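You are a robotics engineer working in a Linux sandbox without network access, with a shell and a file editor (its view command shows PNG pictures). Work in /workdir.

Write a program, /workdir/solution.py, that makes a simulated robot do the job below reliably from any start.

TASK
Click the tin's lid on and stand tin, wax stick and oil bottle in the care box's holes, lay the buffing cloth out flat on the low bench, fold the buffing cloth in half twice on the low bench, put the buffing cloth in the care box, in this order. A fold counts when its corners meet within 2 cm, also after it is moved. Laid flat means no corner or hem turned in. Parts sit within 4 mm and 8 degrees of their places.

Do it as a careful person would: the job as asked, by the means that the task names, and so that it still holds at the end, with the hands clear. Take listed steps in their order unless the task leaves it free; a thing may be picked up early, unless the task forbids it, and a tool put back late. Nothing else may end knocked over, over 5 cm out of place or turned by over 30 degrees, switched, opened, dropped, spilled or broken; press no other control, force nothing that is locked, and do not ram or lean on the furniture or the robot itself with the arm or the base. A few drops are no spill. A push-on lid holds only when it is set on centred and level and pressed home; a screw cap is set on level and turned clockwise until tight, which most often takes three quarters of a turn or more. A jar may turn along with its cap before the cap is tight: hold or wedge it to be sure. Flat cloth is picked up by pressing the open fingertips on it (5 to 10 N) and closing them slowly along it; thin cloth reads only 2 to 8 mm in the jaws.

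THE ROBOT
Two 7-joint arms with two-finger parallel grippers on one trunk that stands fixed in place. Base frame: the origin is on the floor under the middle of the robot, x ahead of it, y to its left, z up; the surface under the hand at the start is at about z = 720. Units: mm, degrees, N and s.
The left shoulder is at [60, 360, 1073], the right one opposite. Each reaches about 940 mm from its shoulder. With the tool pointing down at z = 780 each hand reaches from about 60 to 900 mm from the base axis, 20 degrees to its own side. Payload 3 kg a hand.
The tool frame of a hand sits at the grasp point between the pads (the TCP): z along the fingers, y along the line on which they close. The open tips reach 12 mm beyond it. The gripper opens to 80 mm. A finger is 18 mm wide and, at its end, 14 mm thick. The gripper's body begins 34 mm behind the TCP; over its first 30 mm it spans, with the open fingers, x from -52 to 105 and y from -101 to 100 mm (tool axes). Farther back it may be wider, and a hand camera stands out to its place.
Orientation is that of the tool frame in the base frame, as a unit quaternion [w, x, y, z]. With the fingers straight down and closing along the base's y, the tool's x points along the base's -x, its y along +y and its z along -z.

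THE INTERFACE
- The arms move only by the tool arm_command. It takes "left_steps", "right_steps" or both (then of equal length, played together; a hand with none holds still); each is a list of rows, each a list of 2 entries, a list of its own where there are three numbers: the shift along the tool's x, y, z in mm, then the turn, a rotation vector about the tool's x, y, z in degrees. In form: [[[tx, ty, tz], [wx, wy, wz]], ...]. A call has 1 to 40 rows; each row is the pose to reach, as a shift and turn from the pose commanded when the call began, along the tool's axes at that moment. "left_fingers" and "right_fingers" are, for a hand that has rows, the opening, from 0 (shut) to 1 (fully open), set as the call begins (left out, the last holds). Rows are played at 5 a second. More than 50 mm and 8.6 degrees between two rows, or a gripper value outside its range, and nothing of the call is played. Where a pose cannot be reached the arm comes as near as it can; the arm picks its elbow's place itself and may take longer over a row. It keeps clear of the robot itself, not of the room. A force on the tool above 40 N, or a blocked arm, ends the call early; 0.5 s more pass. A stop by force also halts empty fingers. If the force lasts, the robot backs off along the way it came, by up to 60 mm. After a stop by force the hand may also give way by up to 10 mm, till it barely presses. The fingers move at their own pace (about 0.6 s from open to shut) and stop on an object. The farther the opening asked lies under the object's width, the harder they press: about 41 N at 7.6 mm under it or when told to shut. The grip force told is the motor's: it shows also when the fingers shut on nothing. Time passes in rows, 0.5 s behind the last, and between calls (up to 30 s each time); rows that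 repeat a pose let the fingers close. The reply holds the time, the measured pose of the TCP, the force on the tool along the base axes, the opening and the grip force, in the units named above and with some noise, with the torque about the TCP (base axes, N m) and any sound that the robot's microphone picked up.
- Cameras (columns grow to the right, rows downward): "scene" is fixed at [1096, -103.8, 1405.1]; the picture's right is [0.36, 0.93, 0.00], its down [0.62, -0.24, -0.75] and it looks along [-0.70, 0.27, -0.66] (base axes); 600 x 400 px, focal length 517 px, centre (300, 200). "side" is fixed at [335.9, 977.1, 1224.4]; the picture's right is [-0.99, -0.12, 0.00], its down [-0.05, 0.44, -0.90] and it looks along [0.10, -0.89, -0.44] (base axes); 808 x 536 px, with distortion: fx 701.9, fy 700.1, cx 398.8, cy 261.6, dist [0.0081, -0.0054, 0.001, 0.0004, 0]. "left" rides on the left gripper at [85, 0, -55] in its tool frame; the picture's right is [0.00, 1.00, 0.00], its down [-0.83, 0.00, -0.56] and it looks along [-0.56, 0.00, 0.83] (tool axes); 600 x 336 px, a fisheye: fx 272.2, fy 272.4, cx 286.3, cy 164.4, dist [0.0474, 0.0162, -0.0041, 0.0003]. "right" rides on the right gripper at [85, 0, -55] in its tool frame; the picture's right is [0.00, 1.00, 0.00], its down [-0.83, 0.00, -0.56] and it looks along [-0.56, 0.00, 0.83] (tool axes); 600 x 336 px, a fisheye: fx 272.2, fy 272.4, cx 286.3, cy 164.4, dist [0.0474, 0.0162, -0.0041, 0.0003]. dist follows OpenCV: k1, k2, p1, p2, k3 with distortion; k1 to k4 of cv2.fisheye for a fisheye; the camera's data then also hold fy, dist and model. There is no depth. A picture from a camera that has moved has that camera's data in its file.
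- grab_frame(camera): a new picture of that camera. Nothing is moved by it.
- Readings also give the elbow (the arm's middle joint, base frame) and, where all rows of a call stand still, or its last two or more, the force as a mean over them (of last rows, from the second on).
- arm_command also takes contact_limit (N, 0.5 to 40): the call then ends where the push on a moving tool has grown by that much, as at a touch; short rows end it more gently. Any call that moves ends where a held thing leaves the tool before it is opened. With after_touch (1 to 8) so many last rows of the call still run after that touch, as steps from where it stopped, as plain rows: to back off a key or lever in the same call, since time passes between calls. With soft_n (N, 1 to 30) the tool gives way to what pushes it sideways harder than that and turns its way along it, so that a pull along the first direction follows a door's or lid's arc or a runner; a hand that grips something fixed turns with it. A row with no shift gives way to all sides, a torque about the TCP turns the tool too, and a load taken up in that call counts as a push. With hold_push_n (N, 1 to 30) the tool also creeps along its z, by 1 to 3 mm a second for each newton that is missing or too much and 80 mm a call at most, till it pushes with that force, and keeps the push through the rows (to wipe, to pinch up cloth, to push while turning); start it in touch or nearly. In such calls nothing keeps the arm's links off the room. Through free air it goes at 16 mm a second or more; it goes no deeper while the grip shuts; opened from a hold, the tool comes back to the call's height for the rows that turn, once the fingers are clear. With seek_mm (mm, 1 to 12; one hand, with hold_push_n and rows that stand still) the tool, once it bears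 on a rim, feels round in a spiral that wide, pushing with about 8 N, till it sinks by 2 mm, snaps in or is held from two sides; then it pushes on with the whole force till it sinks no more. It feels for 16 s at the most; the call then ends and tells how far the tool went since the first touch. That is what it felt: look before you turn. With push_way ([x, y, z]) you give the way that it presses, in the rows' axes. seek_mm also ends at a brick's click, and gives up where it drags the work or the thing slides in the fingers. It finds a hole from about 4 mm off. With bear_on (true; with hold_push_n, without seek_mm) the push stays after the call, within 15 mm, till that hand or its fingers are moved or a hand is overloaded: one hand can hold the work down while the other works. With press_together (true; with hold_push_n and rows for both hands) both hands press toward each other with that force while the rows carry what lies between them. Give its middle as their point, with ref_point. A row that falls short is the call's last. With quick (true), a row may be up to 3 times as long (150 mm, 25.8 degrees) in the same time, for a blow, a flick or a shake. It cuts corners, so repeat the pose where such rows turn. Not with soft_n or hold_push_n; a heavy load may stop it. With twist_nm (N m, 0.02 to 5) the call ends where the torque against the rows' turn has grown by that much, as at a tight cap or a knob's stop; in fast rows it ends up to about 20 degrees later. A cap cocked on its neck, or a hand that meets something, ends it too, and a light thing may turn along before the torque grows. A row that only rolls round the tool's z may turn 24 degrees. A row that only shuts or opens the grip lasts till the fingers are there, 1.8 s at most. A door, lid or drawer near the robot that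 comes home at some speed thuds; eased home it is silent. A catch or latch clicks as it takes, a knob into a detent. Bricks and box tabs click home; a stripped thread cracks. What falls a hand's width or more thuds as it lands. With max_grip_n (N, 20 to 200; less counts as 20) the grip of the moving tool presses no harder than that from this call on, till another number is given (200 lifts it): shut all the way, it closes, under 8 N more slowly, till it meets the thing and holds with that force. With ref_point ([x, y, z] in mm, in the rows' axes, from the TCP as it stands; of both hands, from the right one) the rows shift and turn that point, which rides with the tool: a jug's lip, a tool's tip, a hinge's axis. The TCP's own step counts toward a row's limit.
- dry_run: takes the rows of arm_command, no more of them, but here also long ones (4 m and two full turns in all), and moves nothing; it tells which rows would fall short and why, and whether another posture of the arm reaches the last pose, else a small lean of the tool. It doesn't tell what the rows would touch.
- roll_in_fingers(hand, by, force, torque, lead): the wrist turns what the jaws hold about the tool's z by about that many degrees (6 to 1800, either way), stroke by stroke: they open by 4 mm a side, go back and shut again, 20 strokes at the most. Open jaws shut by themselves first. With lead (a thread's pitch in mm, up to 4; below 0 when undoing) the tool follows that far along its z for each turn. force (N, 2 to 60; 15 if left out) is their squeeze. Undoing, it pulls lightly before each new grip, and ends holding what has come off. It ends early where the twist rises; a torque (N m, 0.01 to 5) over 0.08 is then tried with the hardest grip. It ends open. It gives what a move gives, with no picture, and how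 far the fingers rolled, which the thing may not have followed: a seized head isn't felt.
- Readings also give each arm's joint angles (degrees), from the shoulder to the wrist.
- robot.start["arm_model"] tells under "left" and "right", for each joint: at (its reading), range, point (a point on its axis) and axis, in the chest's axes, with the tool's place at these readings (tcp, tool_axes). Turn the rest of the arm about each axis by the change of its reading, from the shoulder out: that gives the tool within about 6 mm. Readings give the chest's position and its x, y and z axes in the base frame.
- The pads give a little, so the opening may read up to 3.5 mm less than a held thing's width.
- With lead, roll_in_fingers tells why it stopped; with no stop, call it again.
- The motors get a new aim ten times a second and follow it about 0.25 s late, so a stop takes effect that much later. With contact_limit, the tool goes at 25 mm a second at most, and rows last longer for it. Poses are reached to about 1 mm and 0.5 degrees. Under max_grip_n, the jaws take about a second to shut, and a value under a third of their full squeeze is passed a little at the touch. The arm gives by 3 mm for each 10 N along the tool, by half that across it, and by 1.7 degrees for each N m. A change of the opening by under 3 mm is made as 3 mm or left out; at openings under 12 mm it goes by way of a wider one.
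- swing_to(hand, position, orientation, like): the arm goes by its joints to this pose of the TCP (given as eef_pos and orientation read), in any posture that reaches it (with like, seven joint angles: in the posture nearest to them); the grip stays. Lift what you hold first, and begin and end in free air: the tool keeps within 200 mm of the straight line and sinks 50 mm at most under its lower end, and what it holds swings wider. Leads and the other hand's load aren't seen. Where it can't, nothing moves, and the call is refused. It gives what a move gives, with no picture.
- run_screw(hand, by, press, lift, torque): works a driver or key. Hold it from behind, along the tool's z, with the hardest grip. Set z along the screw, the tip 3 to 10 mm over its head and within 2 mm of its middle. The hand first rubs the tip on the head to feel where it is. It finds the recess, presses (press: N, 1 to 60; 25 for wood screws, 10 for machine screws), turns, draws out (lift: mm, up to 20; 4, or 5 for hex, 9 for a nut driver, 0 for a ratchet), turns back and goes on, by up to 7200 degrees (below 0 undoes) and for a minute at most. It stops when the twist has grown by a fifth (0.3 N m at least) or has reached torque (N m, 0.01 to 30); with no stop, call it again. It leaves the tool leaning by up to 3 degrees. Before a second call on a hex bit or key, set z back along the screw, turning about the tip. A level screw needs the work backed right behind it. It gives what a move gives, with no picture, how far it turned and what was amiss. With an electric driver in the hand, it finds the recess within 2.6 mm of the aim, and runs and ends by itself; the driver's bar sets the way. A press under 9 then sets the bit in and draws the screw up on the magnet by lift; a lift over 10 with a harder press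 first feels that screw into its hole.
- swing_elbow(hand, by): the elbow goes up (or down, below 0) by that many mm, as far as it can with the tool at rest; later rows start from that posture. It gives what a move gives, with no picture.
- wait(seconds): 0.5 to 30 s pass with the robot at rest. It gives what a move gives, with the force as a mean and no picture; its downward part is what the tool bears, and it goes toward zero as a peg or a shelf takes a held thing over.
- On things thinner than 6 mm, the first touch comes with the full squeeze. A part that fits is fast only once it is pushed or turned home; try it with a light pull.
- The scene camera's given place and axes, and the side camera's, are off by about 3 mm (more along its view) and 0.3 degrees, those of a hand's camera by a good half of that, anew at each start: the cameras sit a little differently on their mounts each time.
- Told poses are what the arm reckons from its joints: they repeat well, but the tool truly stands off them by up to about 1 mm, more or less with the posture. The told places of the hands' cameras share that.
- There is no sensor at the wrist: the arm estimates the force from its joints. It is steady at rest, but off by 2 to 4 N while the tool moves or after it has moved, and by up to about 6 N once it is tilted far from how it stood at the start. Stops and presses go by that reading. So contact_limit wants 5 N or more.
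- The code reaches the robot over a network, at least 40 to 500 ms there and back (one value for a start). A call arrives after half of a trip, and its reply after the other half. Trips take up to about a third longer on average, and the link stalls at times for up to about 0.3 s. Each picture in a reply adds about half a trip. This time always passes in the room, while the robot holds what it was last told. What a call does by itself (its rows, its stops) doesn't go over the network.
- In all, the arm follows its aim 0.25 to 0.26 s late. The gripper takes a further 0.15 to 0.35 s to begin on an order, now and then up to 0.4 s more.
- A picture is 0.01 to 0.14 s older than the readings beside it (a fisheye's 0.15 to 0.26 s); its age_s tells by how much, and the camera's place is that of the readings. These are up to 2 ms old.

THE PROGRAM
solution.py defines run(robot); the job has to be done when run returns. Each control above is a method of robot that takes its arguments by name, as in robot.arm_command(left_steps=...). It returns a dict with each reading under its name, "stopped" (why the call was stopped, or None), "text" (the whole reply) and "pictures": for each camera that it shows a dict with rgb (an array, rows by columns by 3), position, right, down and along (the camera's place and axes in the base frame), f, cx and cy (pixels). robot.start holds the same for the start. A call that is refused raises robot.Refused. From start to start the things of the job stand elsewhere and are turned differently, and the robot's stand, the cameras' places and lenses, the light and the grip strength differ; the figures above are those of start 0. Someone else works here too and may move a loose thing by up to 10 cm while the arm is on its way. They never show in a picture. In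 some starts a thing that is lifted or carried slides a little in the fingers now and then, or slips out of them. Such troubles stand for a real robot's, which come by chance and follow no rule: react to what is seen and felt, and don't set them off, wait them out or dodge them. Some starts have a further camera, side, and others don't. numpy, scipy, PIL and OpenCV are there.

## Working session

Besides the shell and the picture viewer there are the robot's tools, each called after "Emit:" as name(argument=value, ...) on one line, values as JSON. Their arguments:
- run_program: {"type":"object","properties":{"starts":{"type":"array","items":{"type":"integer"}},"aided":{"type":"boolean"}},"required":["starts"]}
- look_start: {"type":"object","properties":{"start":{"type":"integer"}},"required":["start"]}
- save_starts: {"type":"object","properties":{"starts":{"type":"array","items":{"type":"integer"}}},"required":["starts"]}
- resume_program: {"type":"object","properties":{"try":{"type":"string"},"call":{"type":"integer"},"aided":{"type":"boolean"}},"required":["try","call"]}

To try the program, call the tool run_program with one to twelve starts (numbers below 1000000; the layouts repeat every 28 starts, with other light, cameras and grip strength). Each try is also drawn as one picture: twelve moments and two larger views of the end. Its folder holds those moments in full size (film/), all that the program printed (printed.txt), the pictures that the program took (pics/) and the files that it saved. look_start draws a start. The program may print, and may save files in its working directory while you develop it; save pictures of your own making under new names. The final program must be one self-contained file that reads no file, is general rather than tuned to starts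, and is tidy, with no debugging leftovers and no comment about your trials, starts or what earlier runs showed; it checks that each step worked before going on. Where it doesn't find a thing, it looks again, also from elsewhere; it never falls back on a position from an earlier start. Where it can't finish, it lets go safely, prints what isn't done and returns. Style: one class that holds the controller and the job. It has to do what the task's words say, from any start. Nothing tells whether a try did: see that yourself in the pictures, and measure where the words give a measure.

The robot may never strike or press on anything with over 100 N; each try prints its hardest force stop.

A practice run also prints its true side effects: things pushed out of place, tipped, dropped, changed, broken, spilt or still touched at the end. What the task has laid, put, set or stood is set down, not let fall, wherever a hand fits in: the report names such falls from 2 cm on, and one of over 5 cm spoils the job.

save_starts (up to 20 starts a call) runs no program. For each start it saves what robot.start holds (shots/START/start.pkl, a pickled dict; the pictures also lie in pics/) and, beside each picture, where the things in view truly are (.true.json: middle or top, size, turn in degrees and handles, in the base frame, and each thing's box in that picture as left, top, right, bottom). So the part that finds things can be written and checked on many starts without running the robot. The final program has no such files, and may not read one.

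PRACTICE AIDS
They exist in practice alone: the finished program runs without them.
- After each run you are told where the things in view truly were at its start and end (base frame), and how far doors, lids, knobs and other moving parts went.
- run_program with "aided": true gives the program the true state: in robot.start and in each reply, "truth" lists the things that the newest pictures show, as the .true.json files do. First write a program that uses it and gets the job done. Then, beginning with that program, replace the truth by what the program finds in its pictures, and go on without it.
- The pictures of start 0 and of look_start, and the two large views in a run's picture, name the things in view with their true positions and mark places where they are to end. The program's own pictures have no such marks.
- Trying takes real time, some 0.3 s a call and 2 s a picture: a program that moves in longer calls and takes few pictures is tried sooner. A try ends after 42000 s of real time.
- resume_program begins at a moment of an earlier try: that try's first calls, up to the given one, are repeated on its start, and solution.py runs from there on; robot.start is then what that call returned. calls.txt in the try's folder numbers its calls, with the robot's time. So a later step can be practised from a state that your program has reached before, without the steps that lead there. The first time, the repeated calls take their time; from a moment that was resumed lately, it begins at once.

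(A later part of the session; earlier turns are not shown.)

```bash
cd /workdir && sed -n 1,330p src/h_cloth.py
```

```text
    # ---------------------------------------------------------------- handling the cloth

    def free_edge(self):
        """The y from which on the cloth lies well clear of the board."""
        return max(self.in_box(x, 270, 0)[1] for x in (-135, 135)) + 22

    def see_cloth(self):
        """The outline of the cloth, from high above it."""
        self.unwind('left')
        pictures = []
        for x, y in ((70, 410), (0, 50), (230, 200), (150, 650)):
            pictures.append(self.overlook(self.bench + (x, y, 0), 470))
            try:
                middle = cloth_outline(pictures, self.bench + (130, 350, 0), 600, 3).mean(0)
                break
            except RuntimeError:
                self.park('right')
        else:
            raise RuntimeError('the cloth was not found')
        if middle[1] < self.aim['right'][0][1] + 480:
            self.park('right')
        middle[2] = terrain(self.box, middle) + 2
        pictures.append(self.overlook(middle - (0, 85, 0), 470))
        return cloth_outline(pictures, middle, 420, 1, middle[2])

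    def holds_cloth(self, hand):
        return 0.7 < self.opening(hand) < 20

    @staticmethod
    def reaching(hand, point, side):
        """A hand at a point with its camera to one side, leaning no more than its reach asks.
        Low down it leans only so that both fingertips stay level."""
        toward = azimuth(point[:2] - SHOULDER[hand]) + (180 if extension(hand, (point, tool(side))) < 400 else 0)
        level = toward + wrap(side - toward, 180)
        toward = level + wrap(toward - level) * np.clip((point[2] - 765) / 60, 0, 1)
        for lean in range(0, 25 if point[2] < 765 else 80, 2):
            pose = point, tool(side, lean, toward)
            if (228 if point[2] < RIM else 255) < extension(hand, pose) < 703:
                break
        return pose

    def line(self, right, span, along=90):
        """Both hands with the cloth between them, the left one so far from the right toward an azimuth."""
        return {'right': self.reaching('right', right, along + 180),
                'left': self.reaching('left', right + span * heading(along), along)}

    def lifted(self, hands, by):
        return {hand: raised(self.aim[hand], by) for hand in hands}

    def press_on(self, poses, width):
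        """Sets the fingertips on the cloth, and presses lightly."""
        self.move({hand: raised(pose, 42) for hand, pose in poses.items()},
                  {hand: raised(pose, 2) for hand, pose in poses.items()}, step=22, fingers=dict.fromkeys(poses, width))
        self.stay(poses, 6, hold_push_n=8)

    def pinch(self, poses, width):
        """Presses the open fingertips on the cloth, shuts them and lifts them a little."""
        self.press_on(poses, width)
        if self.stay(poses, 2, 0, hold_push_n=8):
            self.stay(poses, 2, 0, hold_push_n=8)
        lifted = self.lifted(poses, 18)
        if not self.attempt(self.move, lifted, step=9, fingers=dict.fromkeys(poses, 0)):
            self.move(lifted, step=9, rest=2, fingers=dict.fromkeys(poses, 0))
        log('    pinched', width, [self.opening(hand) for hand in poses])  #D

    def let_go(self, hands, width, press=False):
        """Opens the fingers and lifts them off. If they press meanwhile, they spread the pleat that they held."""
        if press:
            self.stay(hands, 4, hold_push_n=6)
        try:
            self.stay(hands, 2, width)
        except RuntimeError:
            self.move(self.lifted(hands, 8))
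            self.stay(hands, 2, width)
        self.move(self.lifted(hands, 70), step=20)

    def hem_pose(self, hand, hem, along, inset, z):
        """A hand's pose so far along a hem and inside it. The hem is given by the way into the cloth across it,
        the way along it, and one end or both: from that end, or from the middle."""
        inward, onward, ends = hem
        point = np.mean(ends, 0) + along * onward + inset * inward
        point[1] = max(point[1], self.free_edge() - 8)
        return self.reaching(hand, at(point, z), azimuth(-inward))

    def look_at_hems(self, hems):
        """Hovers over the hems, and corrects their ends."""
        self.move({hand: raised(self.hem_pose(hand, hem, 25 * (len(hem[2]) == 1), INSET + 6, BENCH), 108)
                   for hand, hem in hems.items()}, rest=2, fingers=dict.fromkeys(hems, 60))
        self.raise_elbows()
        for hand, (inward, onward, ends) in hems.items():
            picture = self.picture(hand)
            for k, end in enumerate(ends):
                seen = corner(cloth_outline([picture], end, 75, 1), azimuth((2 * k - 1) * onward - inward))
                off = np.linalg.norm(seen.point - end)
                if off > 45:
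                    raise RuntimeError('the cloth is no longer in its place')
                if seen.clean or off > 20:
                    ends[k] = seen.point

    def take_hems(self, hems, along=PLEAT / 2 + 8):
        """Pinches hems, closing along them."""
        for deeper in (0, 4, 8):
            self.look_at_hems(hems)
            self.pinch({hand: self.hem_pose(hand, hem, along, INSET + deeper, BENCH + 14)
                        for hand, hem in hems.items()}, PLEAT)
            hems = {hand: hem for hand, hem in hems.items() if not self.holds_cloth(hand)}
            if not hems:
                return
            self.let_go(hems, PLEAT)
        raise RuntimeError('the cloth cannot be pinched')

    @staticmethod
    def side_hems(corners):
        across = unit(corners[1] - corners[0] + (corners[2] - corners[3] if len(corners) > 2 else 0))
        onward = np.cross(across, UP)
        return {'right': (across, onward, list(corners[::3])), 'left': (-across, onward, list(corners[1:3]))}

    def take_sides(self, corners, *how):
        """Both hands pinch the cloth's sides: next to the near corners, or in the middle if all four are given.
        Tells how far apart they hold it, and toward which azimuth."""
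        self.take_hems(self.side_hems(corners), *how)
        tips = {hand: position + 6 * axes[:, 2] for hand, (position, axes) in self.aim.items()}
        return np.linalg.norm(tips['left'] - tips['right']), azimuth(tips['left'] - tips['right'])

    def lay(self, end, way, path, span, along=90, first=()):
        """Lets the hanging cloth down so that it trails flat behind the hands, which go toward an azimuth
        till the right one is at the given end."""
        legs = []
        for above, before in path:
            point = end + above * UP - before * heading(way)
            inward = heading(way) * np.sign((SHOULDER['right'] - point[:2]) @ heading(way)[:2])
            reach = np.interp(point[2], (760, 850, 950), (835, 885, 912))
            back = next((d for d in range(0, 400, 3)
                         if np.linalg.norm((point + d * inward)[:2] - SHOULDER['right']) < reach), 0)
            legs.append(self.line(point + back * inward, span, along))
        self.raise_elbows(['left'])
        self.move(*first, legs[0], step=35, rest=2)
        if not all(self.holds_cloth(hand) for hand in SHOULDER):
            raise RuntimeError('the cloth has slipped out')
        self.raise_elbows()
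        self.move(*legs[1:], step=25)

    def farthest(self, reach):
        """The right hand's greatest x along the free edge."""
        return SHOULDER['right'][0] + np.sqrt(max(reach ** 2 - (self.free_edge() + INSET - SHOULDER['right'][1]) ** 2, 0))

    def withdraw_right(self):
        position, axes = self.aim['right']
        apart = self.reaching('right', at(position - (0, 40, 0), max(position[2], 900)), azimuth(axes[:, 0]))
        away = at((440, min(self.bench[1] - 190, position[1])), 1040)
        left, turned = self.aim['left']
        aside = max(300 - np.linalg.norm((left - position)[:2]), 0) * unit(at(left - position, 0))
        lifted = {'right': self.reaching('right', at(position, max(position[2], 890)), azimuth(axes[:, 0])),
                  'left': self.reaching('left', at(left + aside, max(left[2], 890)), azimuth(turned[:, 0]))}
        self.move(lifted, {'right': apart}, {'right': (away, tool(260))})
        self.unwind('right')

    def trail_cloth(self, hand):
        """Lays the cloth down trailing from one hand, so that its lowest corner comes to lie far out."""
        other = 'left' if hand == 'right' else 'right'
        position = self.aim[hand][0]
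        self.move({hand: self.reaching(hand, at(position, max(position[2], 980)), azimuth(self.aim[hand][1][:, 0])),
                   other: self.aim[other]}, fingers={other: 80})
        self.raise_elbows()
        if hand == 'right':
            self.move({'left': (at(SHOULDER['left'] + (400, 330), 1150), tool(120))})
        else:
            self.withdraw_right()
        y = self.free_edge() + (40 if hand == 'right' else 170)
        near, far = self.near_end(400)[0], self.farthest(880) - 30
        self.move(*({hand: self.reaching(hand, at((x, y), z), 270 if hand == 'right' else 90)}
                    for x, z in ((far - 60, 1170), (far, 1080), (near + 60, 920), (near, BENCH + 40))), step=35)
        self.let_go([hand], 60)

    def drop_cloth(self):
        """After a step with the cloth has failed: lays down what is held of it, and frees the hands.
        Tells whether it was laid down trailing."""
        trailed = False
        try:
            self.stay(SHOULDER, 2)
            hand = next((hand for hand in ('right', 'left') if self.holds_cloth(hand)), None)
            if hand and max(position[2] for position, _ in self.aim.values()) > RIM + 20:
                self.trail_cloth(hand)
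                trailed = True
            elif min(position[2] for position, _ in self.aim.values()) < RIM + 20:
                self.let_go(list(SHOULDER), 24)
            self.withdraw_right()
        except RuntimeError as error:
            log('ERROR (drop)', error)  #D
            self.free_hands()
        return trailed

    def free_hands(self):
        """Lowers what is held, lets go and parks both arms, whatever has gone wrong."""
        for hand in SHOULDER:
            if self.holds_cloth(hand) and self.aim[hand][0][2] > RIM + 20:
                self.attempt(self.move, {hand: (at(self.aim[hand][0], RIM), self.aim[hand][1])}, contact_limit=8)
            self.attempt(self.stay, [hand], 2, 60)
        for hand in ('right', 'left') * 2:
            self.attempt(self.park, hand)

    # ---------------------------------------------------------------- laying the cloth flat

    def hang_up(self, outline, handle):
        """The left hand takes the cloth by its edge, as near to a point as it can, and holds it up."""
        poses = []
        if outline[:, 1].min() < self.bench[1] + 200:
            self.park('right')
        for end in sorted(outline[::12], key=lambda point: np.linalg.norm((point - handle)[:2])):
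            near = outline[np.linalg.norm(outline - end, axis=1) < 25]
            inward = np.cross(at(np.linalg.svd(near[:, :2] - near[:, :2].mean(0))[2][0], 0), UP)
            if cv2.pointPolygonTest(outline[:, :2].astype(np.float32), (end + 10 * inward)[:2].tolist(), False) < 0:
                inward = -inward
            point = at(end + 18 * inward, terrain(self.box, end + 18 * inward) + 15)
            x, y, _ = point - self.bench
            if x > -160 and y < 690 and 330 < np.linalg.norm(point[:2] - SHOULDER['left']) < 770:
                poses.append((point, tool(120 + wrap(azimuth(inward) - 120, 180))))
        pose = next(filter(None, (self.choose('left', None, poses[k:k + 4], 50, poses[k][0][2] - 15)
                                  for k in range(0, len(poses), 4))), None)
        if pose is None:
            raise RuntimeError('the left hand cannot get at the cloth')
        log('    handle', handle[:2].round(), 'taken', pose[0][:2].round())  #D
        self.move({'left': (at(pose[0], 900), pose[1])})
        self.pinch({'left': pose}, PLEAT)
        if not self.holds_cloth('left'):
            raise RuntimeError('the cloth was missed')
        top = at((480, 350), 1400)
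        self.move({'left': raised(self.aim['left'], 150)},
                  {'left': (top, tool(90)), 'right': self.facing(at(top, 1080), 370)}, rest=2, fingers={'right': 80})
        self.raise_elbows(['left'])

    @staticmethod
    def facing(point, distance):
        """The pose from which the right camera looks level at a point, toward the left."""
        axes = tool(275, 56, 95)
        return point - axes @ (distance * CAMERA_ALONG + CAMERA_AT), axes

    def catch_lowest_corner(self):
        """The right hand takes the lowest tip of the hanging cloth, which is a corner; tells how low it hung."""
        top, picture = self.aim['left'][0], self.picture('right')
        sight = lowest_sight(picture)
        tip = picture['position'] + sight * np.linalg.norm((top - picture['position'])[:2]) / np.linalg.norm(sight[:2])
        lift = np.clip(985 - tip[2], -120, 60)
        tip = tip + lift * UP
        self.move({'left': raised(self.aim['left'], lift), 'right': self.facing(tip, 250)}, rest=2)
        for _ in range(3):
            pictures = [self.look('right', self.facing(tip + (x, 0, 0), 250)) for x in (0, -90, 90)]
            origins, sights = np.array([p['position'] for p in pictures]), np.array([lowest_sight(p) for p in pictures])
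            tip, miss = meeting(origins, sights)
            tip[2] = (origins + sights * np.einsum('ij,ij->i', tip - origins, sights)[:, None])[:, 2].min()
            log('    tip', tip.round(), 'miss %.1f' % miss, dev_tip(tip))  #D
            if np.linalg.norm((tip - top)[:2]) > 160 or tip[2] < 900:
                break
            grip, axes = tip + 13 * UP + 3 * heading(90), tool(270, 90, 90)
            self.move({'right': (grip - 110 * heading(90), axes)}, {'right': (grip, axes)}, step=30)
            self.stay(['right'], 3, 0)
            if self.holds_cloth('right'):
                return np.linalg.norm(self.aim['left'][0] - grip)
            self.move({'right': (grip - 130 * heading(90), axes)}, fingers={'right': 80})
        raise RuntimeError('the lowest corner of the cloth was not caught')

    def near_end(self, hang):
        """Where the right hand ends when it lays cloth toward the robot: as far out as its reach allows."""
        x = np.clip(self.farthest(912) - hang - 45, self.bench[0] - 135, 480)
        return np.array([x, self.free_edge() + INSET, BENCH + 17])

    def take_next_corner(self, length):
        """Lays the cloth down between both hands, so that a second corner points outward, and takes that."""
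        span = length - 15
        along = 90 - np.degrees(np.arccos(min(375 / span, 1)))
        self.lay(self.near_end(330) + 25 * UP, 180, taut(300, 370), span, along)
        self.let_go(['left'], 80)
        held = at(self.aim['right'][0], BENCH + 2)
        middle = held + 200 * heading(along) + 200 * heading(along - 90)
        outline = cloth_outline([self.look('left', self.viewpoint(middle, 420, 90, 20))], middle, 300, 2)
        apex = corner(outline, along - 110)
        log('    apex', apex.point.round(), 'from held %.0f' % np.linalg.norm(held - apex.point), 'length %.0f' % length)  #D
        if not (190 if apex.clean else 220) < np.linalg.norm(held - apex.point) < 390:
            raise RuntimeError('no neighbouring corner came out')
        hem = unit(held - apex.point)
        self.take_hems({'left': (hem, np.cross(hem, UP), [apex.point])})

    def lay_outward(self):
        """Stretches the held hem and lets the cloth down away from the robot, so that its free corners lie near.
        The far part is left folded back widely, because a wide flap falls open again and a narrow one does not."""
        y = self.free_edge() + INSET + 6
        span = np.clip(np.linalg.norm(self.aim['left'][0] - self.aim['right'][0]) - 15, 240, 285)
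        self.move(self.lifted(SHOULDER, 50), self.line(at((460, y), 850), span), step=35)
        self.raise_elbows(['left'])
        self.move(self.line(at((460, y), BENCH + 362), span), step=35, rest=1)
        self.move({'left': (self.aim['left'][0] + (0, 340 - span, 0), self.aim['left'][1])}, step=5, contact_limit=5)
        span = self.aim['left'][0][1] - self.aim['right'][0][1] - 10
        log('    span %.0f' % span)  #D
        self.lay(np.array([np.clip(self.farthest(835), self.bench[0] + 110, 695), y, BENCH + 37]), 0, SWEEP, span)
        self.let_go(list(SHOULDER), 60)

    def lay_inward(self):
        """Lets the cloth down toward the robot, so that it lies flat but for the held hem."""
        hang, span = CLOTH - PLEAT - 8, CLOTH - 2 * INSET + 2
        self.lay(self.near_end(hang), 180, taut(hang, hang + 45), span, first=[self.lifted(SHOULDER, 90)])
        self.let_go(list(SHOULDER), PLEAT, press=True)

    def smooth(self, corners):
        """Presses on the near corners and draws them out, which pulls the ridges out of the cloth."""
        hems = self.side_hems(corners[:2])
        self.look_at_hems(hems)
        poses = {hand: self.hem_pose(hand, hem, 14, 13, BENCH + 14) for hand, hem in hems.items()}
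        point = poses['left'][0]
        if np.linalg.norm(point[:2] - SHOULDER['left']) < 490:
            poses['left'] = point + UP, tool(90, 10, azimuth(SHOULDER['left'] - point[:2]))
        self.stay(SHOULDER, 2, 0)
        self.press_on(poses, 0)
        room = min(self.aim[hand][0][0] for hand in SHOULDER) - self.bench[0] + 180
        pull = np.clip(CLOTH + 8 - sides(corners)[1::2].min(), 0, max(room, 10))
        out = (CLOTH - np.linalg.norm(hems['left'][2][0] - hems['right'][2][0])) / 2 + 4
        log('    smooth pull %.0f out %.0f' % (pull, out))  #D
        self.move({hand: (self.aim[hand][0] - pull * onward - out * inward, self.aim[hand][1])
                   for hand, (inward, onward, _) in hems.items()}, step=6, rest=1, hold_push_n=6)
        self.move(self.lifted(SHOULDER, 15), step=15)
        self.let_go(list(SHOULDER), 30)

    def uncurl(self, tip):
        """Takes a corner that curls up by its faces, bends it back and lets it fall flat. Tells whether it was caught,
        which it is not if it curls under."""
        crease = at(tip.point - (max(tip.short, 10) + 3) * tip.out, BENCH)
        width = np.clip(2 * tip.short + 24, 44, 80)

        def pose(inside, high, pitch=0):
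            return self.leading(crease - inside * tip.out + high * UP, tip.out, pitch, wrist_middle('left', crease))
```

```bash
cd /workdir && sed -n 330,630p src/h_cloth.py; cat src/i_job.py src/z_dev.py; cat dev/xb.sh dev/xr.sh dev/c7.py dev/build.sh
```

```text
            return self.leading(crease - inside * tip.out + high * UP, tip.out, pitch, wrist_middle('left', crease))
        if any(terrain(self.box, crease + (width / 2 + 20) * heading(side)) > BENCH for side in azimuth(tip.out) + np.array([-20, 20, 160, 200])):
            return False
        self.move(pose(0, 50), pose(0, 4), step=20, rest=1, fingers={'left': width})
        self.stay(['left'], 3, 0)
        caught = self.holds_cloth('left')
        log('    uncurl', self.opening('left'))  #D
        if caught:
            self.move(pose(20, 50), pose(110, 60, 30), pose(110, 60, 30), pose(35, 60), pose(14, 40), step=18, rest=1)
        self.let_go(['left'], 70 if caught else 30)
        return caught

    def tidy_corner(self, point, toward, feel=False):
        """Looks at a corner from close above, and uncurls it if it ends short; if asked, also feels whether a sharp one
        stands up, which would tuck it under in the first fold. Gives it, if its hems are straight."""
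        before = 32
        for again in (True, True, False):
            picture = self.overlook(point - 10 * heading(toward), 260, 45 if point[0] > 600 else 135 if point[0] < 400 and point[1] > 200 else 90)
            tip = hems_meeting(cloth_outline([picture], point, 150, 1), toward)
            log('    tidy', point[:2].round(), tip and 'short %.1f' % tip.short, tip and dev_corner(tip))  #D
            if not (again and tip and (tip.short < before - 2 if tip.short > SHARP else feel) and self.uncurl(tip)):
                return tip
            before = tip.short

    def begin_anew(self, outline, done, trailed):
        """Hangs the cloth up, finds two neighbouring corners and lays it out by them."""
        corners, stray = quad(outline)
        right, left = corner(outline, 225), corner(outline, 135)
        if area(outline) < 0.35 * CLOTH ** 2 and sides(corners).min() > 140 and stray < 22:
            handle = corners[2] + 110 * unit(corners[3] - corners[2])
        elif trailed:
            handle = corner(outline, 0).point - (100, 0, 0)
        elif done:
            near = 140 * unit(left.point - right.point)
            handle = left.point - near if left.clean else right.point + near
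        else:
            handle = outline.mean(0)
        self.hang_up(outline, handle)
        self.take_next_corner(self.catch_lowest_corner())
        self.lay_outward()

    def lay_again(self, outline, done):
        """Takes the cloth by its near corners, if they show, and lays it inward if they are the cloth's own, else outward.
        Either turns up corners that were curled under. Gives the way, or None."""
        ends = [corner(outline, 225), corner(outline, 135)]
        near = ends[1].point - ends[0].point
        outs = next((k for k, step in enumerate(done[::-1]) if step != 'out'), len(done))
        if not (area(outline) > CLOTH ** 2 / 2 and abs(azimuth(near) - 90) < 25 and 235 < np.linalg.norm(near) < 375):
            return None
        short = [0, 0]
        for k, end in enumerate(ends):
            if not end.clean:
                tip = np.linalg.norm(near) > 300 and self.tidy_corner(end.point, azimuth(near) + 135 - 90 * k)
                short[k] = tip.short if tip else np.inf
                ends[k] = tip if short[k] < 20 else end
        points = [end.point for end in ends]
        if outs and max(short) < (8 if outs == 1 else 20) and 334 < np.linalg.norm(points[1] - points[0]) < 366:
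            self.take_sides(points)
            self.lay_inward()
            return 'in'
        if outs < 3 and done.count('in') < 6:
            self.take_sides(points, 44 if 8 < max(short) < 20 else 28)
            self.lay_outward()
            return 'out'
        return None

    def flatten(self, trailed):
        """Lays the cloth flat, and gives its corners. Each round improves on the last, or begins anew."""
        done, failures = [], 0
        while self.reading['clock'] < PATIENCE:
            outline = self.see_cloth()
            corners, stray = quad(outline)
            shortest, last = sides(corners).min(), ''.join(done[-1:])
            log('  sheet area %.2f' % (area(outline) / CLOTH ** 2), sides(corners).round(), 'stray %.0f' % stray, done[-1:], dev_cloth())  #D
            if last == 'sharp' and shortest > 338 and stray < 9:
                return corners
            DEV.enough()  #D
            try:
                if failures > 1:
                    step = None
                elif last in ('', 'in') and 290 < shortest < 344 and stray < 30:
                    self.smooth(corners)
                    step = 'smooth'
                elif last in ('', 'in', 'smooth') and shortest > 315 and stray < 30:
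                    tips = [self.tidy_corner(point, azimuth(point - corners.mean(0)), k > 1) for k, point in enumerate(corners)]
                    step = 'sharp' if all(tip and tip.short < SHARP + 1 + done.count('in') for tip in tips) else 'blunt'
                else:
                    step = self.lay_again(outline, done)
                if step is None:
                    before, done = done, []
                    self.begin_anew(outline, before, trailed)
                done.append(step or 'out')
                if step not in ('sharp', 'blunt'):
                    self.withdraw_right()
            except RuntimeError as error:
                log('ERROR', error)  #D
                trailed = self.drop_cloth()
                done, failures = ([], 0) if trailed else (done + done[-1:], failures + 1)
            else:
                trailed, failures = False, 0
        raise RuntimeError('the cloth does not come to lie flat')

    # ---------------------------------------------------------------- folding the cloth

    def tip_over(self, hands, way, far):
        """Opens the fingers on the standing crease, and sweeps it over toward an azimuth."""
        self.stay(hands, 2, 24)
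        self.move(*({hand: (self.aim[hand][0] + onward * heading(way) + high * UP, self.aim[hand][1]) for hand in hands}
                    for onward, high in ((10, 10), (far, 12))), step=8)
        self.move(self.lifted(hands, 60), step=20)

    def see_folded(self, middle, length, allowed=25):
        """The corners of the folded cloth, which has to be of the given length and half its own width."""
        picture = self.overlook(middle - (0, 30, 0), 240 + length / 2)
        corners, stray = quad(cloth_outline([picture], middle, 320, 1, middle[2]))
        log('  == folded', length, sides(corners).round(), 'stray %.0f' % stray, dev_cloth() if length > 200 else dev_rel())  #D
        if abs(sides(corners) - (CLOTH / 2, length) * 2).max() > 28 or stray > allowed:
            raise RuntimeError('the cloth is not folded evenly')
        return corners

    def see_quartered(self, middle, allowed=25):
        """The corners of the cloth folded in four; at the far left one its own corners have to meet."""
        corners = self.see_folded(middle, CLOTH / 2, allowed)
        spread = corner_spread(self.overlook(corners[2], 200), corners[2], azimuth(corners[2] - corners[0]))
        log('  == spread %.1f' % spread)  #D
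        if spread > DEV.spread:
            raise RuntimeError('the corners of the cloth do not meet')
        return corners

    def fold_once(self, corners):
        """Lifts the flat cloth by its middle line, and lays it down doubled, lengthwise away from the robot."""
        span, along = CLOTH - 2 * INSET + 2, self.take_sides(corners, 0)[1]
        middle = (self.aim['left'][0] + self.aim['right'][0]) / 2
        first = [self.line(at(middle - span / 2 * heading(a), z), span, a)
                 for a, z in ((along, 830), (along, 935), (60, 935), (30, 935))]
        end = np.array([384, self.free_edge() + 26, BENCH + 21])
        room = SHOULDER['right'][1] + np.sqrt(900 ** 2 - (end[0] - SHOULDER['right'][0]) ** 2) - end[1]
        self.lay(end, 270, [(above, before * np.clip(room / 300, 0.6, 1)) for above, before in DOUBLED], span, 0, first)
        self.tip_over(SHOULDER, 270, 32)
        self.withdraw_right()
        return self.see_folded(at(end + (span / 2, 68, 0), BENCH + 3), CLOTH)

    @staticmethod
    def leading(tips, way, pitch, side=135):
        """The left hand with its fingertips at a point, closing along a way and leaning toward it;
        its camera points as nearly as that allows toward a side."""
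        axes = tool(side + wrap(azimuth(way) + 90 - side, 180), pitch, azimuth(-way))
        return {'left': (tips - 12 * axes[:, 2], axes)}

    @staticmethod
    def abreast(middle, span, way, roll, least=10):
        """Both hands with their fingertips at the ends of a span across a way, closing along it and leaning toward it
        by the roll. The right one also leans toward the left one, the more the farther it has to reach."""
        across = np.cross(UP, way)

        def pose(side, splay):
            axes = turn(-across, roll) @ tool(azimuth(side), -splay)
            return middle + span / 2 * side - 12 * axes[:, 2], axes
        poses = [pose(-across, splay) for splay in range(least, 22)]
        return {'left': pose(across, 0), 'right': next((p for p in poses if extension('right', p) < 704), poses[-1])}

    def ply_stays(self, edge, inward):
        """Whether cloth still lies where a lifted edge lay."""
        picture = self.picture('left')
        behind = np.array([edge + 8 * inward + aside * np.cross(inward, UP) for aside in range(0, 40, 2)])
        seen = sample(evidence(picture, 'cloth'), project(picture, behind[None])).mean()
        log('  == left behind %.2f' % seen, dev_rel())  #D
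        return seen >= 0

    def see_edge(self, hand, end, along, inward, far):
        """Where an edge of the folded cloth lies, so far along from its end, of which a guess is given."""
        outline = cloth_outline([self.picture(hand)], end + far / 1.5 * along, 60 + far / 1.5, 1, end[2])
        end, expected = corner(outline, azimuth(-inward - along)).point, end
        onward, inside = ((outline - end) @ np.array([along, inward]).T).T
        edge = inside[(abs(onward - far) < 12) & (inside < 25)]
        if np.linalg.norm(end - expected) > 45 or len(edge) == 0:
            raise RuntimeError('the cloth is no longer in its place')
        log('    end', end.round(), 'edge', (end + far * along + edge.min() * inward).round(), dev_abs())  #D
        return end + far * along + edge.min() * inward

    def see_end(self, ends, inward):
        """Where both hands go on an edge of the folded cloth, whose right and left ends are given roughly:
        the middle between them, their span, and the way across the edge away from the robot."""
        across = unit(ends[1] - ends[0])
        right = self.see_edge('right', ends[0], across, inward, DEV.right)
        left = self.see_edge('left', ends[1], -across, inward, DEV.inset)
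        return (left + right) / 2, np.linalg.norm(left - right), np.cross(unit(left - right), UP)

    def hover_at(self, ends):
        """Brings both hands over the near edge of the folded cloth, and looks where they go on it."""
        middle, way = ends.mean(0), np.cross(unit(ends[1] - ends[0]), UP)
        if np.linalg.norm(self.aim['right'][0] - middle) > 200:
            self.swing('left', raised(self.abreast(middle + 50 * way, SPAN + 200, way, 0)['left'], 200))
            self.swing('right', raised(self.abreast(middle + 50 * way, SPAN + 100, way, 0)['right'], 160))
        self.move(self.abreast(middle + 20 * way + 90 * UP, SPAN, way, 0), rest=2, fingers=dict.fromkeys(SHOULDER, 70))
        return self.see_end(ends, way)

    def take_end(self, ends):
        """Both hands take the halved cloth by its near end. One finger of each stands on the cloth, and the other
        sweeps both plies up from beside it. If a ply stays behind, the other is laid back and they try again."""
        for width, beside, roll in DEV.pinches:
            edge, span, way = self.hover_at(ends)
            point = edge + (width / 2 - beside) * way + UP
            self.pinch(self.abreast(point, span, way, roll), width)
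            self.picture('left'); self.picture('right'); log('  == grip', width, [self.opening(hand) for hand in SHOULDER], dev_rel())  #D
            if self.opening('left') > TWO_PLIES and self.holds_cloth('right'):
                lifted = self.abreast(point + 15 * way + 30 * UP, span, way, 0)
                self.move(lifted, self.abreast(point + 50 * way + 55 * UP, span, way, 0), step=20, rest=2)
                if not self.ply_stays(edge + span / 2 * np.cross(UP, way), way):
                    return point, span, way
                self.move(lifted, step=15)
            self.move(self.abreast(point + 4 * UP, span, way, 0), step=15)
            self.let_go(list(SHOULDER), 64)
        raise RuntimeError('the cloth cannot be taken by both its plies')

    def fold_again(self, corners):
        """Lifts the near end of the halved cloth, which draws the far end within reach, and lays it on that."""
        start, span, way = self.take_end(corners[:2])
        across, goal = np.cross(UP, way), min(self.farthest(825), 560)
        top = start + (goal - 195 - start[0]) * way + 205 * UP
        for _ in range(3):
            self.move(self.abreast(top, span, way, -10), step=20, rest=2)
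            expected = at(top + 195 * way + CLOTH / 4 * across, BENCH + 3)
            far = corner(cloth_outline([self.picture('left')], expected, 130, 1, BENCH + 3), azimuth(way + across)).point
            log('  == drawn', top.round(), far.round(), dev_abs())  #D
            if far[0] < goal + 12:
                break
            top = top + 0.7 * (far[0] - goal) * UP
        end = at(far - (span / 2 + DEV.inset) * across, BENCH)
        self.move(*(self.abreast(end + above * UP - before * way, span, way, roll) for above, before, roll in OVER),
                  step=20, rest=2)
        end, _, way = self.see_end([far - CLOTH / 2 * across, far], -way)
        self.move(self.abreast(at(end - DEV.short * way + DEV.aside * across, BENCH + DEV.land), span, way, 0), step=15, rest=1)
        if not all(self.holds_cloth(hand) for hand in SHOULDER):
            raise RuntimeError('the cloth has slipped out')
        self.picture('left'); self.picture('right'); log('  == over', dev_rel())  #D
        DEV.release(self, way)
        self.withdraw_right()
        return self.see_quartered(at(end - 85 * way, BENCH + 6))

    # ---------------------------------------------------------------- putting the cloth in

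    def lift_packet(self, ends):
        """Both hands take the folded cloth by the ends of its spine, and lift it; gives their span. They advance while
        they shut, because a finger that drew back on the cloth would roll its upper half off the lower."""
        edge, span, way = self.hover_at(ends)
        width, beside, roll, drift = DEV.spine  #D
        middle = edge + (width / 2 - beside) * way + 5 * UP
        self.press_on(self.abreast(middle, span, way, roll), width)
        self.picture('left'); log('  == pressed', dev_rel(), dev_abs())  #D
        self.play({hand: [(position + onward * way, axes) for onward in drift]
                   for hand, (position, axes) in self.aim.items()}, dict.fromkeys(SHOULDER, 0), hold_push_n=8)
        self.move(self.lifted(SHOULDER, 9), rest=2, fingers=dict.fromkeys(SHOULDER, 0))
        for hand in SHOULDER: self.picture(hand)  #D
        log('  == spine', width, [self.opening(hand) for hand in SHOULDER], dev_rel(), dev_abs())  #D
        if self.opening('left') < FOUR_PLIES or not self.holds_cloth('right'):
            raise RuntimeError('the cloth was not taken by all its plies')
        self.move(*(self.abreast(middle + onward * way + high * UP, span, way, roll, splay) for onward, high, roll, splay
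                    in ((45, 35, 5, 10), (70, 110, 10, 12), (95, 200, 15, 15), (110, 280, 20, 15))), step=25)
        return span

    def put_in_box(self, corners):
        """Carries the folded cloth by its spine, and draws it in over the far wall of the box, which keeps its plies flat."""
        span, way = self.lift_packet(corners[:2]), self.box.axes[:, 0]
        legs = [self.abreast(self.in_box(x, -42, z), span, way, roll, 15) for x, z, roll in DRAW]
        self.move(legs[0], step=35, rest=2)
        self.raise_elbows()
        self.picture('left'); log('  == hanging', [self.opening(hand) for hand in SHOULDER], dev_rel())  #D
        if not all(self.holds_cloth(hand) for hand in SHOULDER):
            raise RuntimeError('the cloth has slipped out')
        self.move(*legs[1:], step=20, rest=1)
        self.picture('left'); log('  == down', dev_rel())  #D
        self.tip_over(SHOULDER, azimuth(-way), 20)
        self.move(self.lifted(SHOULDER, 110))
        self.park('right')
        return self.see_quartered(self.in_box(0, -39, FLOOR + 6), 40)

    def pack_cloth(self):
        """Lays the cloth flat, folds it twice and puts it in; begins anew if one of these did not come out right."""
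        trailed = False
        DEV.cloth = 1  #D
        while True:
            try:
                corners = self.flatten(trailed)
                log('  == flat'); DEV.vary()  #D
                corners = self.fold_again(self.fold_once(corners))
                self.find_box()
                return self.put_in_box(corners)
            except RuntimeError as error:
                log('ERROR', error)  #D
                DEV.enough()  #D
                trailed = self.drop_cloth()
                if self.reading['clock'] > PATIENCE:
                    raise

    # ---------------------------------------------------------------- the job

    def take_stock(self):
        """Looks where the box stands, and if that is news, where the things are."""
        names = [name for name in (['tin'] if self.lid_on else ['lid', 'open tin']) + ['stick', 'bottle']
                 if not (self.load and self.load.name == name)]
        if self.find_box():
            self.survey([name for name in names if not (name in self.things and self.in_hole(name, self.things[name]))])
        for name in names:
            if name not in self.things:
                self.attempt(self.find, name)

    def recover(self):
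        """After a step with the small things has failed: sets down what is still held, and frees the hands."""
        self.stay(SHOULDER, 3)
        if self.load and self.opening(self.load.hand) < 8:
            self.load = None
        for hand in SHOULDER:
            if not (self.load and self.load.hand == hand) and self.opening(hand) < 70:
                self.attempt(self.stay, [hand], 3, self.opening(hand) + 10)
            self.move({hand: raised(self.aim[hand], max(900 - self.aim[hand][0][2], 0))})
        if self.load and (self.load.hand == 'right' or self.load.name == 'lid'):
            self.put_aside()
        self.take_stock()
        if self.load:
            self.put_aside()

    def persist(self, step, *arguments, tries=5):
        for _ in range(tries - 1):
            try:
                return step(*arguments)
            except RuntimeError as error:
                log('ERROR', error)  #D
                self.attempt(self.recover)
        return step(*arguments)

    def do(self):
        """Does the steps in their order, and tells what is left undone."""
        steps = [('finding the care box', self.persist, self.take_stock),
                 ('clicking the lid on the tin', self.persist, self.close_tin),
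                 *((f'standing the {name} in its hole', self.persist, self.stow, name) for name in HOLES),
                 ('laying the cloth flat, folding it twice and putting it in the box', self.pack_cloth)]
        for k, (_, step, *arguments) in enumerate(steps):
            try:
                step(*arguments)
            except RuntimeError as error:
                print(f'Stopped, because {error}. Not done:', '; '.join(name for name, *_ in steps[k:]))
                if self.load:
                    self.attempt(self.put_aside)
                break
        self.free_hands()


import pickle, time, traceback
DEV = SimpleNamespace(n=0, truth=None, t=time.time(), pinches=[(32, 4, 5)] * 3, short=7, aside=3, inset=20, land=14, release=lambda job, way: job.let_go(list(SHOULDER), 36), spine=(48, 5, 4, (0, 13, 26, 39)), right=8, spread=99, enough=lambda: 0, vary=lambda: 0)
TRUE = {'open tin': 'polish tin', 'tin': 'polish tin', 'lid': 'polish lid', 'stick': 'wax stick', 'bottle': 'oil bottle', 'cloth': 'buffing cloth', 'box': 'care box'}
def log(*a):
    with open('log.txt', 'a') as f: print(*a, file=f)
def true(name):
    for t in DEV.truth or []:
        if t['name'] == TRUE[name] and 'centre' in t: return t
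def dev_call(job, paths, first, options):
    DEV.n += 1; r = job.reading; DEV.truth = r.get('truth')
    known = ('eef_pos', 'orientation', 'force', 'torque', 'opening', 'angles', 'elbow', 'chest', 'clock', 'text', 'pictures', 'truth', 'stopped', 'joints allow', 'stops so far')
    extra = {k: v for k, v in r.items() if not any(w in k for w in known)}
    for h, p in paths.items():
        pm, rm = job.pose(h); g = p[first:first + 40][-1]
        log(f'  #{DEV.n} {h[0]} t={r["clock"]} rt={time.time()-DEV.t:.0f} n={len(p)} {",".join(k[:6] for k in options)} at {pm.round()} err {(pm-g[0]).round(1)} {angle_between(rm, g[1]):.1f} F {np.round(r[h+"_contact_force"])} op {r[h+"_opening"]} J {np.round(r[h+"_joint angles"]).astype(int).tolist()} {r["stopped"] or ""} {extra or ""}')
def dev_dry(job, hand, poses, reply):
    DEV.n += 1
    bad = [v for k, v in reply.items() if 'fall short' in k]
    if bad: log(f'  #{DEV.n} dry {hand} {poses[-1][0].round()} side {twist(hand, *poses[-1])[1]:.0f} FAIL', str(bad)[:140])
def dev_picture(job, hand, picture, reply):
    DEV.n += 1; DEV.truth = reply.get('truth')
    import inspect
    note = [f.function for f in inspect.stack()[2:5] if f.function not in ('look', '<listcomp>')][0]
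    log(f'  #{DEV.n} picture {hand} {note}', ' '.join(f"{k[0]}{np.array(true(k)['centre']).astype(int).tolist()}/{true(k)['tilt']}" for k in ('tin', 'lid', 'stick', 'bottle') if true(k)) if not getattr(DEV, 'cloth', 0) else '')
    if getattr(DEV, 'cloth', 0) and true('cloth'): t = true('cloth'); log('     cloth', np.array(t['own_corners']).astype(int).tolist(), 'top', t['top_z'], 'open', t['lies_open'])
    pickle.dump({'pic': picture, 'truth': DEV.truth, 'white': job.white[hand], 'load': job.load and dict(vars(job.load)), 'last': {k: v for k, v in job.reading.items() if k not in ('pictures', 'text', 'arm_model')}}, open(f'p{DEV.n:03d}_{note}.pkl', 'wb'))
def dev_thing(job, name, pose, note):
    t = true(name)
    if pose is None: return log('   ', note, name, 'None')
    log('   ', note, name, pose.middle.round(1), 'tilt %.0f az %.0f match %.2f' % (tilt(pose), azimuth(pose.axes[:, 2 if tilt(pose) > 1 else 0]), pose.match), t and f"err {(pose.middle - t['centre']).round(1)} true tilt {t['tilt']}")
def dev_cloth():
    t = true('cloth')
    if not t: return ''
    K = np.array(t['own_corners'], float)
    return 'TRUE open %.2f top %.0f sides %s diag %s z %s' % (t['lies_open'], t['top_z'], sides(K).round().astype(int).tolist(), np.linalg.norm(K[:2] - K[2:], axis=1).round().astype(int).tolist(), (K[:, 2] - 720).astype(int).tolist())
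def dev_rel():
    t = true('cloth')
    if not t: return 'unseen'
    K = np.array(t['own_corners'], float); o = np.argsort(K[:, 2], kind='stable')
    return 'TRUE spread %.0f / %.0f' % tuple(max(np.linalg.norm((a - b)[:n]) for a in K for b in K) for n in (2, 3)) + ' %s top %d' % ((K - (*K[0, :2], 720)).round().astype(int).tolist(), t['top_z'])
def dev_tip(tip):
    t = true('cloth')
    if not t: return ''
    K = np.array(t['own_corners'], float); d = K - tip
    return 'true %s z %s' % (d[np.argmin(np.linalg.norm(d, axis=1))].round().astype(int).tolist(), np.sort(d[:, 2]).astype(int).tolist())
def dev_abs():
    t = true('cloth')
    return np.array(t['own_corners']).astype(int).tolist() if t else ''
def dev_corner(tip):
    t = true('cloth')
    if not t: return ''
    K = np.array(t['own_corners'], float); k = np.argmin(np.linalg.norm(K - tip.point, axis=1))
    return 'TRUE K%d short %.0f z %.0f' % (k, (tip.point - K[k]) @ tip.out, K[k, 2] - 720)
#!/bin/bash
# xb.sh 'python body of plan(job)'
cd /workdir; printf 'def plan(job):\n    %s\n' "$1" > dev/plan.py; dev/build.sh dev/known.py dev/x1.py dev/plan.py
#!/bin/bash
cd /workdir; for d in $(ls -d runs/* | tail -${1:-1}); do echo $d; grep -E -A${2:-0} "  == |FATAL|ERROR" $d/log.txt | grep -v '^--' | sed -e 's/TRUE spread//' -e 's/  == //' | cut -c1-150; done


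def run(robot):
    import os, re
    m = re.search(r'start(\d+)', os.getcwd()); v = int(m.group(1)) if m else 0
    DEV.k = STARTS.index(v) if v in STARTS else v
    def vary():
        DEV.k += 1
        DEV.pinches = [((32, 4, 5), (40, 3, 4))[DEV.k % 2], (44, 3, 3.5), (36, 2, 4)]
        log('  == variant', DEV.pinches[0])
    def enough():
        if time.time() - DEV.t > LIMIT: raise TimeoutError('time')
    DEV.enough, DEV.vary = enough, vary
    job = CareBoxJob(robot)
    try:
        job.persist(job.take_stock)
        job.persist(job.close_tin)
        for name in HOLES: job.persist(job.stow, name)
        log('  == rigid done')
    except Exception as e:
        log('FATAL', traceback.format_exc()[-500:])
        job.load = None; job.attempt(job.recover)
    try:
        for _ in range(9):
            job.pack_cloth(); log('  == boxed')
            if time.time() - DEV.t > LIMIT - 1500: break
            job.park('right')
    except TimeoutError:
        log('FATAL time')
    except Exception as e:
        log('FATAL', traceback.format_exc()[-600:])
    job.free_hands()
STARTS = [225, 227, 228, 230, 232, 234, 235, 238, 239, 241, 244, 247]
LIMIT = 8400
#!/bin/bash
# usage: build.sh main.py   (dev build)
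cd /workdir; cat src/[a-y]_*.py src/z_dev.py "$@" > solution.py; python -m py_compile solution.py
```

```bash
cd /workdir && cat src/e_sheet.py; cat dev/x1.py dev/known.py dev/plan.py | cut -c1-200
```

```text
def largest_patch(mask):
    """The pixels (column, row) round the largest patch of a mask."""
    mask = cv2.morphologyEx(mask.astype(np.uint8), cv2.MORPH_OPEN, np.ones((3, 3), np.uint8))
    contours = cv2.findContours(mask, cv2.RETR_EXTERNAL, cv2.CHAIN_APPROX_NONE)[0]
    contour = max(contours, key=cv2.contourArea, default=None)
    if contour is None or cv2.contourArea(contour) < 300:
        raise RuntimeError('the cloth is not to be seen')
    return contour[:, 0]


def cloth_outline(pictures, middle, reach, step, z=BENCH + 2):
    """The outline of the cloth on a level plane, within some reach of a point. Later pictures count for more."""
    plane = grid(middle[:2] - reach, middle[:2] + reach, z, step)
    votes = sum(3 ** k * sample(evidence(picture, 'cloth'), project(picture, plane)) for k, picture in enumerate(pictures))
    columns, rows = largest_patch(votes > 0).T
    return plane[rows, columns]


def area(outline):
    return cv2.contourArea(outline[:, :2].astype(np.float32))


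def corner(outline, toward):
    """The point of an outline that sticks out most toward an azimuth, and whether it is a clean right angle."""
    around = np.roll(outline, -np.argmax(outline @ heading(toward)), 0)
    tip, hems, offsets = around[0], [], []
    for side in (around, around[::-1]):
        distance = np.linalg.norm(side - tip, axis=1)
        points = side[np.argmax(distance > 10):np.argmax(distance > 55)]
        if len(points) < 5:
            return SimpleNamespace(point=tip, clean=False)
        hem = unit(points[-3:].mean(0) - points[:3].mean(0))
        hems.append(hem)
        offsets.append(abs(np.cross(points - tip, hem)[:, 2]).max())
    log('    corner', tip[:2].round(), 'angle %.0f' % np.degrees(np.arccos(hems[0] @ hems[1])), np.round(offsets, 1))  #D
    return SimpleNamespace(point=tip, clean=abs(hems[0] @ hems[1]) < 0.3 and max(offsets) < 7)


def hems_meeting(outline, toward):
    """Where the hems of a corner would meet, the way out along its diagonal, and how far the cloth ends short of that."""
    around = np.roll(outline, -np.argmax(outline @ heading(toward)), 0)
    middles, hems = [], []
    for side in (around, around[::-1]):
        distance = np.linalg.norm(side - around[0], axis=1)
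        points = side[np.argmax(distance > 45):np.argmax(distance > 110)]
        if len(points) < 10:
            return None
        middles.append(points.mean(0))
        hems.append(unit(points[:len(points) // 2].mean(0) - points[len(points) // 2:].mean(0)))
    if abs(hems[0] @ hems[1]) > 0.3:
        return None
    point, out = meeting(np.array(middles), np.array(hems))[0], unit(hems[0] + hems[1])
    return SimpleNamespace(point=point, out=out, short=((point - outline) @ out).min())


def top_corner(picture, tip, toward):
    """The corner of the uppermost ply of a stack, whose tip points toward an azimuth: where the innermost edges meet."""
    light = np.log(picture['rgb'][..., 1:].sum(2, dtype=np.float32) + 5) - 3 * (evidence(picture, 'cloth') < 0)
    inside, slope, back = np.meshgrid(np.arange(-12, 40, 0.5), np.linspace(-0.15, 0.15, 9), np.arange(22, 62), indexing='ij')
    points, ways = [], []
    for side in (-45, 45):
        out, along = heading(toward + side), -heading(toward - side)
        lines = tip + back[..., None] * along - (inside + slope * (back - 40))[..., None] * out
        within, beyond = (sample(light.astype(np.float32), project(picture, (lines + by * out).reshape(len(lines), -1, 3)))
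                          for by in (-2, 2))
        steps = np.clip(within - beyond, -0.1, 0.25).reshape(back.shape)
        found = np.flatnonzero(np.minimum(steps, 0.1).mean(2).max(1) > EDGE)
        first = max(found[-1] - 8, 0) if len(found) else 24
        k, j = np.unravel_index(steps[first:first + 9].mean(2).argmax(), (9, 9))
        points.append(lines[first + k, j, 0])
        ways.append(unit(lines[first + k, j, -1] - points[-1]))
    return meeting(np.array(points), np.array(ways))[0]


def corner_spread(picture, point, toward):
    """How far apart the corners of a stack's plies lie. Those under the uppermost make steps in the outline."""
    outline = cloth_outline([picture], point, 70, 0.5, point[2])
    tip = outline[np.argmax(outline @ heading(toward))]
    near = outline[np.linalg.norm(outline - tip, axis=1) < 45]
    corners = np.array([top_corner(picture, tip, toward), tip,
                        *(near[np.argmax(near @ heading(toward + side))] for side in (-28, 28))])
    DEV.corners = corners  #D
    return np.linalg.norm(corners - corners[:, None], axis=2).max()


def quad(outline):
    """The four corners of a sheet (near right, near left, far left, far right), and how far its hems stray."""
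    yaw = wrap(cv2.minAreaRect(outline[:, :2].astype(np.float32))[2], 90)
    corners = np.array([outline[np.argmax(outline @ heading(yaw + side))] for side in (225, 135, 45, 315)])
    polygon = corners[:, :2].astype(np.float32)
    return corners, max(abs(cv2.pointPolygonTest(polygon, (float(x), float(y)), True)) for x, y, _ in outline[::3])


def sides(corners):
    """Lengths of the near, left, far and right sides."""
    return np.linalg.norm(np.roll(corners, -1, 0) - corners, axis=1)


def taut(hang, travel):
    """The way down that keeps a hanging cloth taut, level at first and steep at last: height over the end, distance to it."""
    return [(t * (hang + 15), t * t * travel) for t in np.linspace(1, 0, 7)]


def lowest_sight(picture):
    """The line of sight to the lowest tip of the hanging cloth."""
    pixels = largest_patch(evidence(picture, 'cloth') > 0)
    matrix = np.array([[picture['f'], 0, picture['cx']], [0, picture['fy'], picture['cy']], [0, 0, 1]])
    flat = cv2.fisheye.undistortPoints(pixels[None].astype(float), matrix, np.array(picture['dist'], float))[0]
    sights = flat @ np.array([picture['right'], picture['down']]) + picture['along']
    return unit(sights[np.argmin(sights[:, 2] / np.hypot(sights[:, 0], sights[:, 1]))])


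def meeting(origins, sights):
    """The point nearest to some lines, and how far it is off them."""
    across = np.eye(3) - np.einsum('ij,ik->ijk', sights, sights)
    point = np.linalg.solve(across.sum(0), np.einsum('ijk,ik->j', across, origins))
    return point, np.linalg.norm(np.einsum('ijk,ik->ij', across, point - origins), axis=1).max()

def snap(job, note, hands=('left',)):
    for hand in hands: job.picture(hand)
    log('  == %s' % note, [job.opening(h) for h in SHOULDER], dev_rel(), '#%d' % DEV.n)
def run(robot):
    job, s = resumed(robot)
    try: plan(job)
    except Exception: log('FATAL', traceback.format_exc()[-700:])
def KK(): return np.array(true('cloth')['own_corners'], float)
def limit(s):
    def enough():
        if time.time() - DEV.t > s: raise TimeoutError('time')
    DEV.enough = enough
def packet(job):
    job.picture('left'); return job.see_folded(at(KK().mean(0) - (80, 80, 0), BENCH + 5), 175)
def strip(job):
    job.picture('left'); return job.see_folded(at(KK().mean(0) - (0, 85, 0), BENCH + 3), CLOTH)

KNOWN = {84: {'box': [501.4, -79.9, 0.0], 'yaw': 0.4, 'cam': [-1.8, -2.1], 'white': {'left': [0.10599999874830246, -0.125], 'right': [0.08380000293254852, -0.12800000607967377]}}, 85: {'box': [497.5, 
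def resumed(robot):
    import os, re
    s = int(re.search(r'start(\d+)', os.getcwd()).group(1)); k = KNOWN[s]
    job = CareBoxJob.__new__(CareBoxJob)
    job.robot, job.reading = robot, robot.start
    if 'left_eef_pos' not in robot.start: job.reading = robot.wait(seconds=0.5)
    job.aim = {h: job.pose(h) for h in SHOULDER}
    job.white = {h: np.array(k['white'].get(h, k['white']['left']), np.float32) for h in SHOULDER}
    job.camera_error = {'left': np.array(k['cam']), 'right': np.zeros(2)}
    job.box = SimpleNamespace(middle=np.array(k['box']), axes=turn(UP, k['yaw'])); job.bench = at(job.box.middle, BENCH)
    job.things = {n: SimpleNamespace(middle=job.seat(n), axes=job.box.axes) for n in HOLES}
    job.load, job.sounds, job.lid_on = None, '', True
    DEV.cloth = 1
    return job, s
def plan(job):
    c = job.fold_again(strip(job)); job.put_in_box(c); o = job.see_cloth(); c = quad(o)[0]; job.hang_up(o, c[2] + 110 * unit(c[3] - c[2])); snap(job, "hung", ("right",))
```

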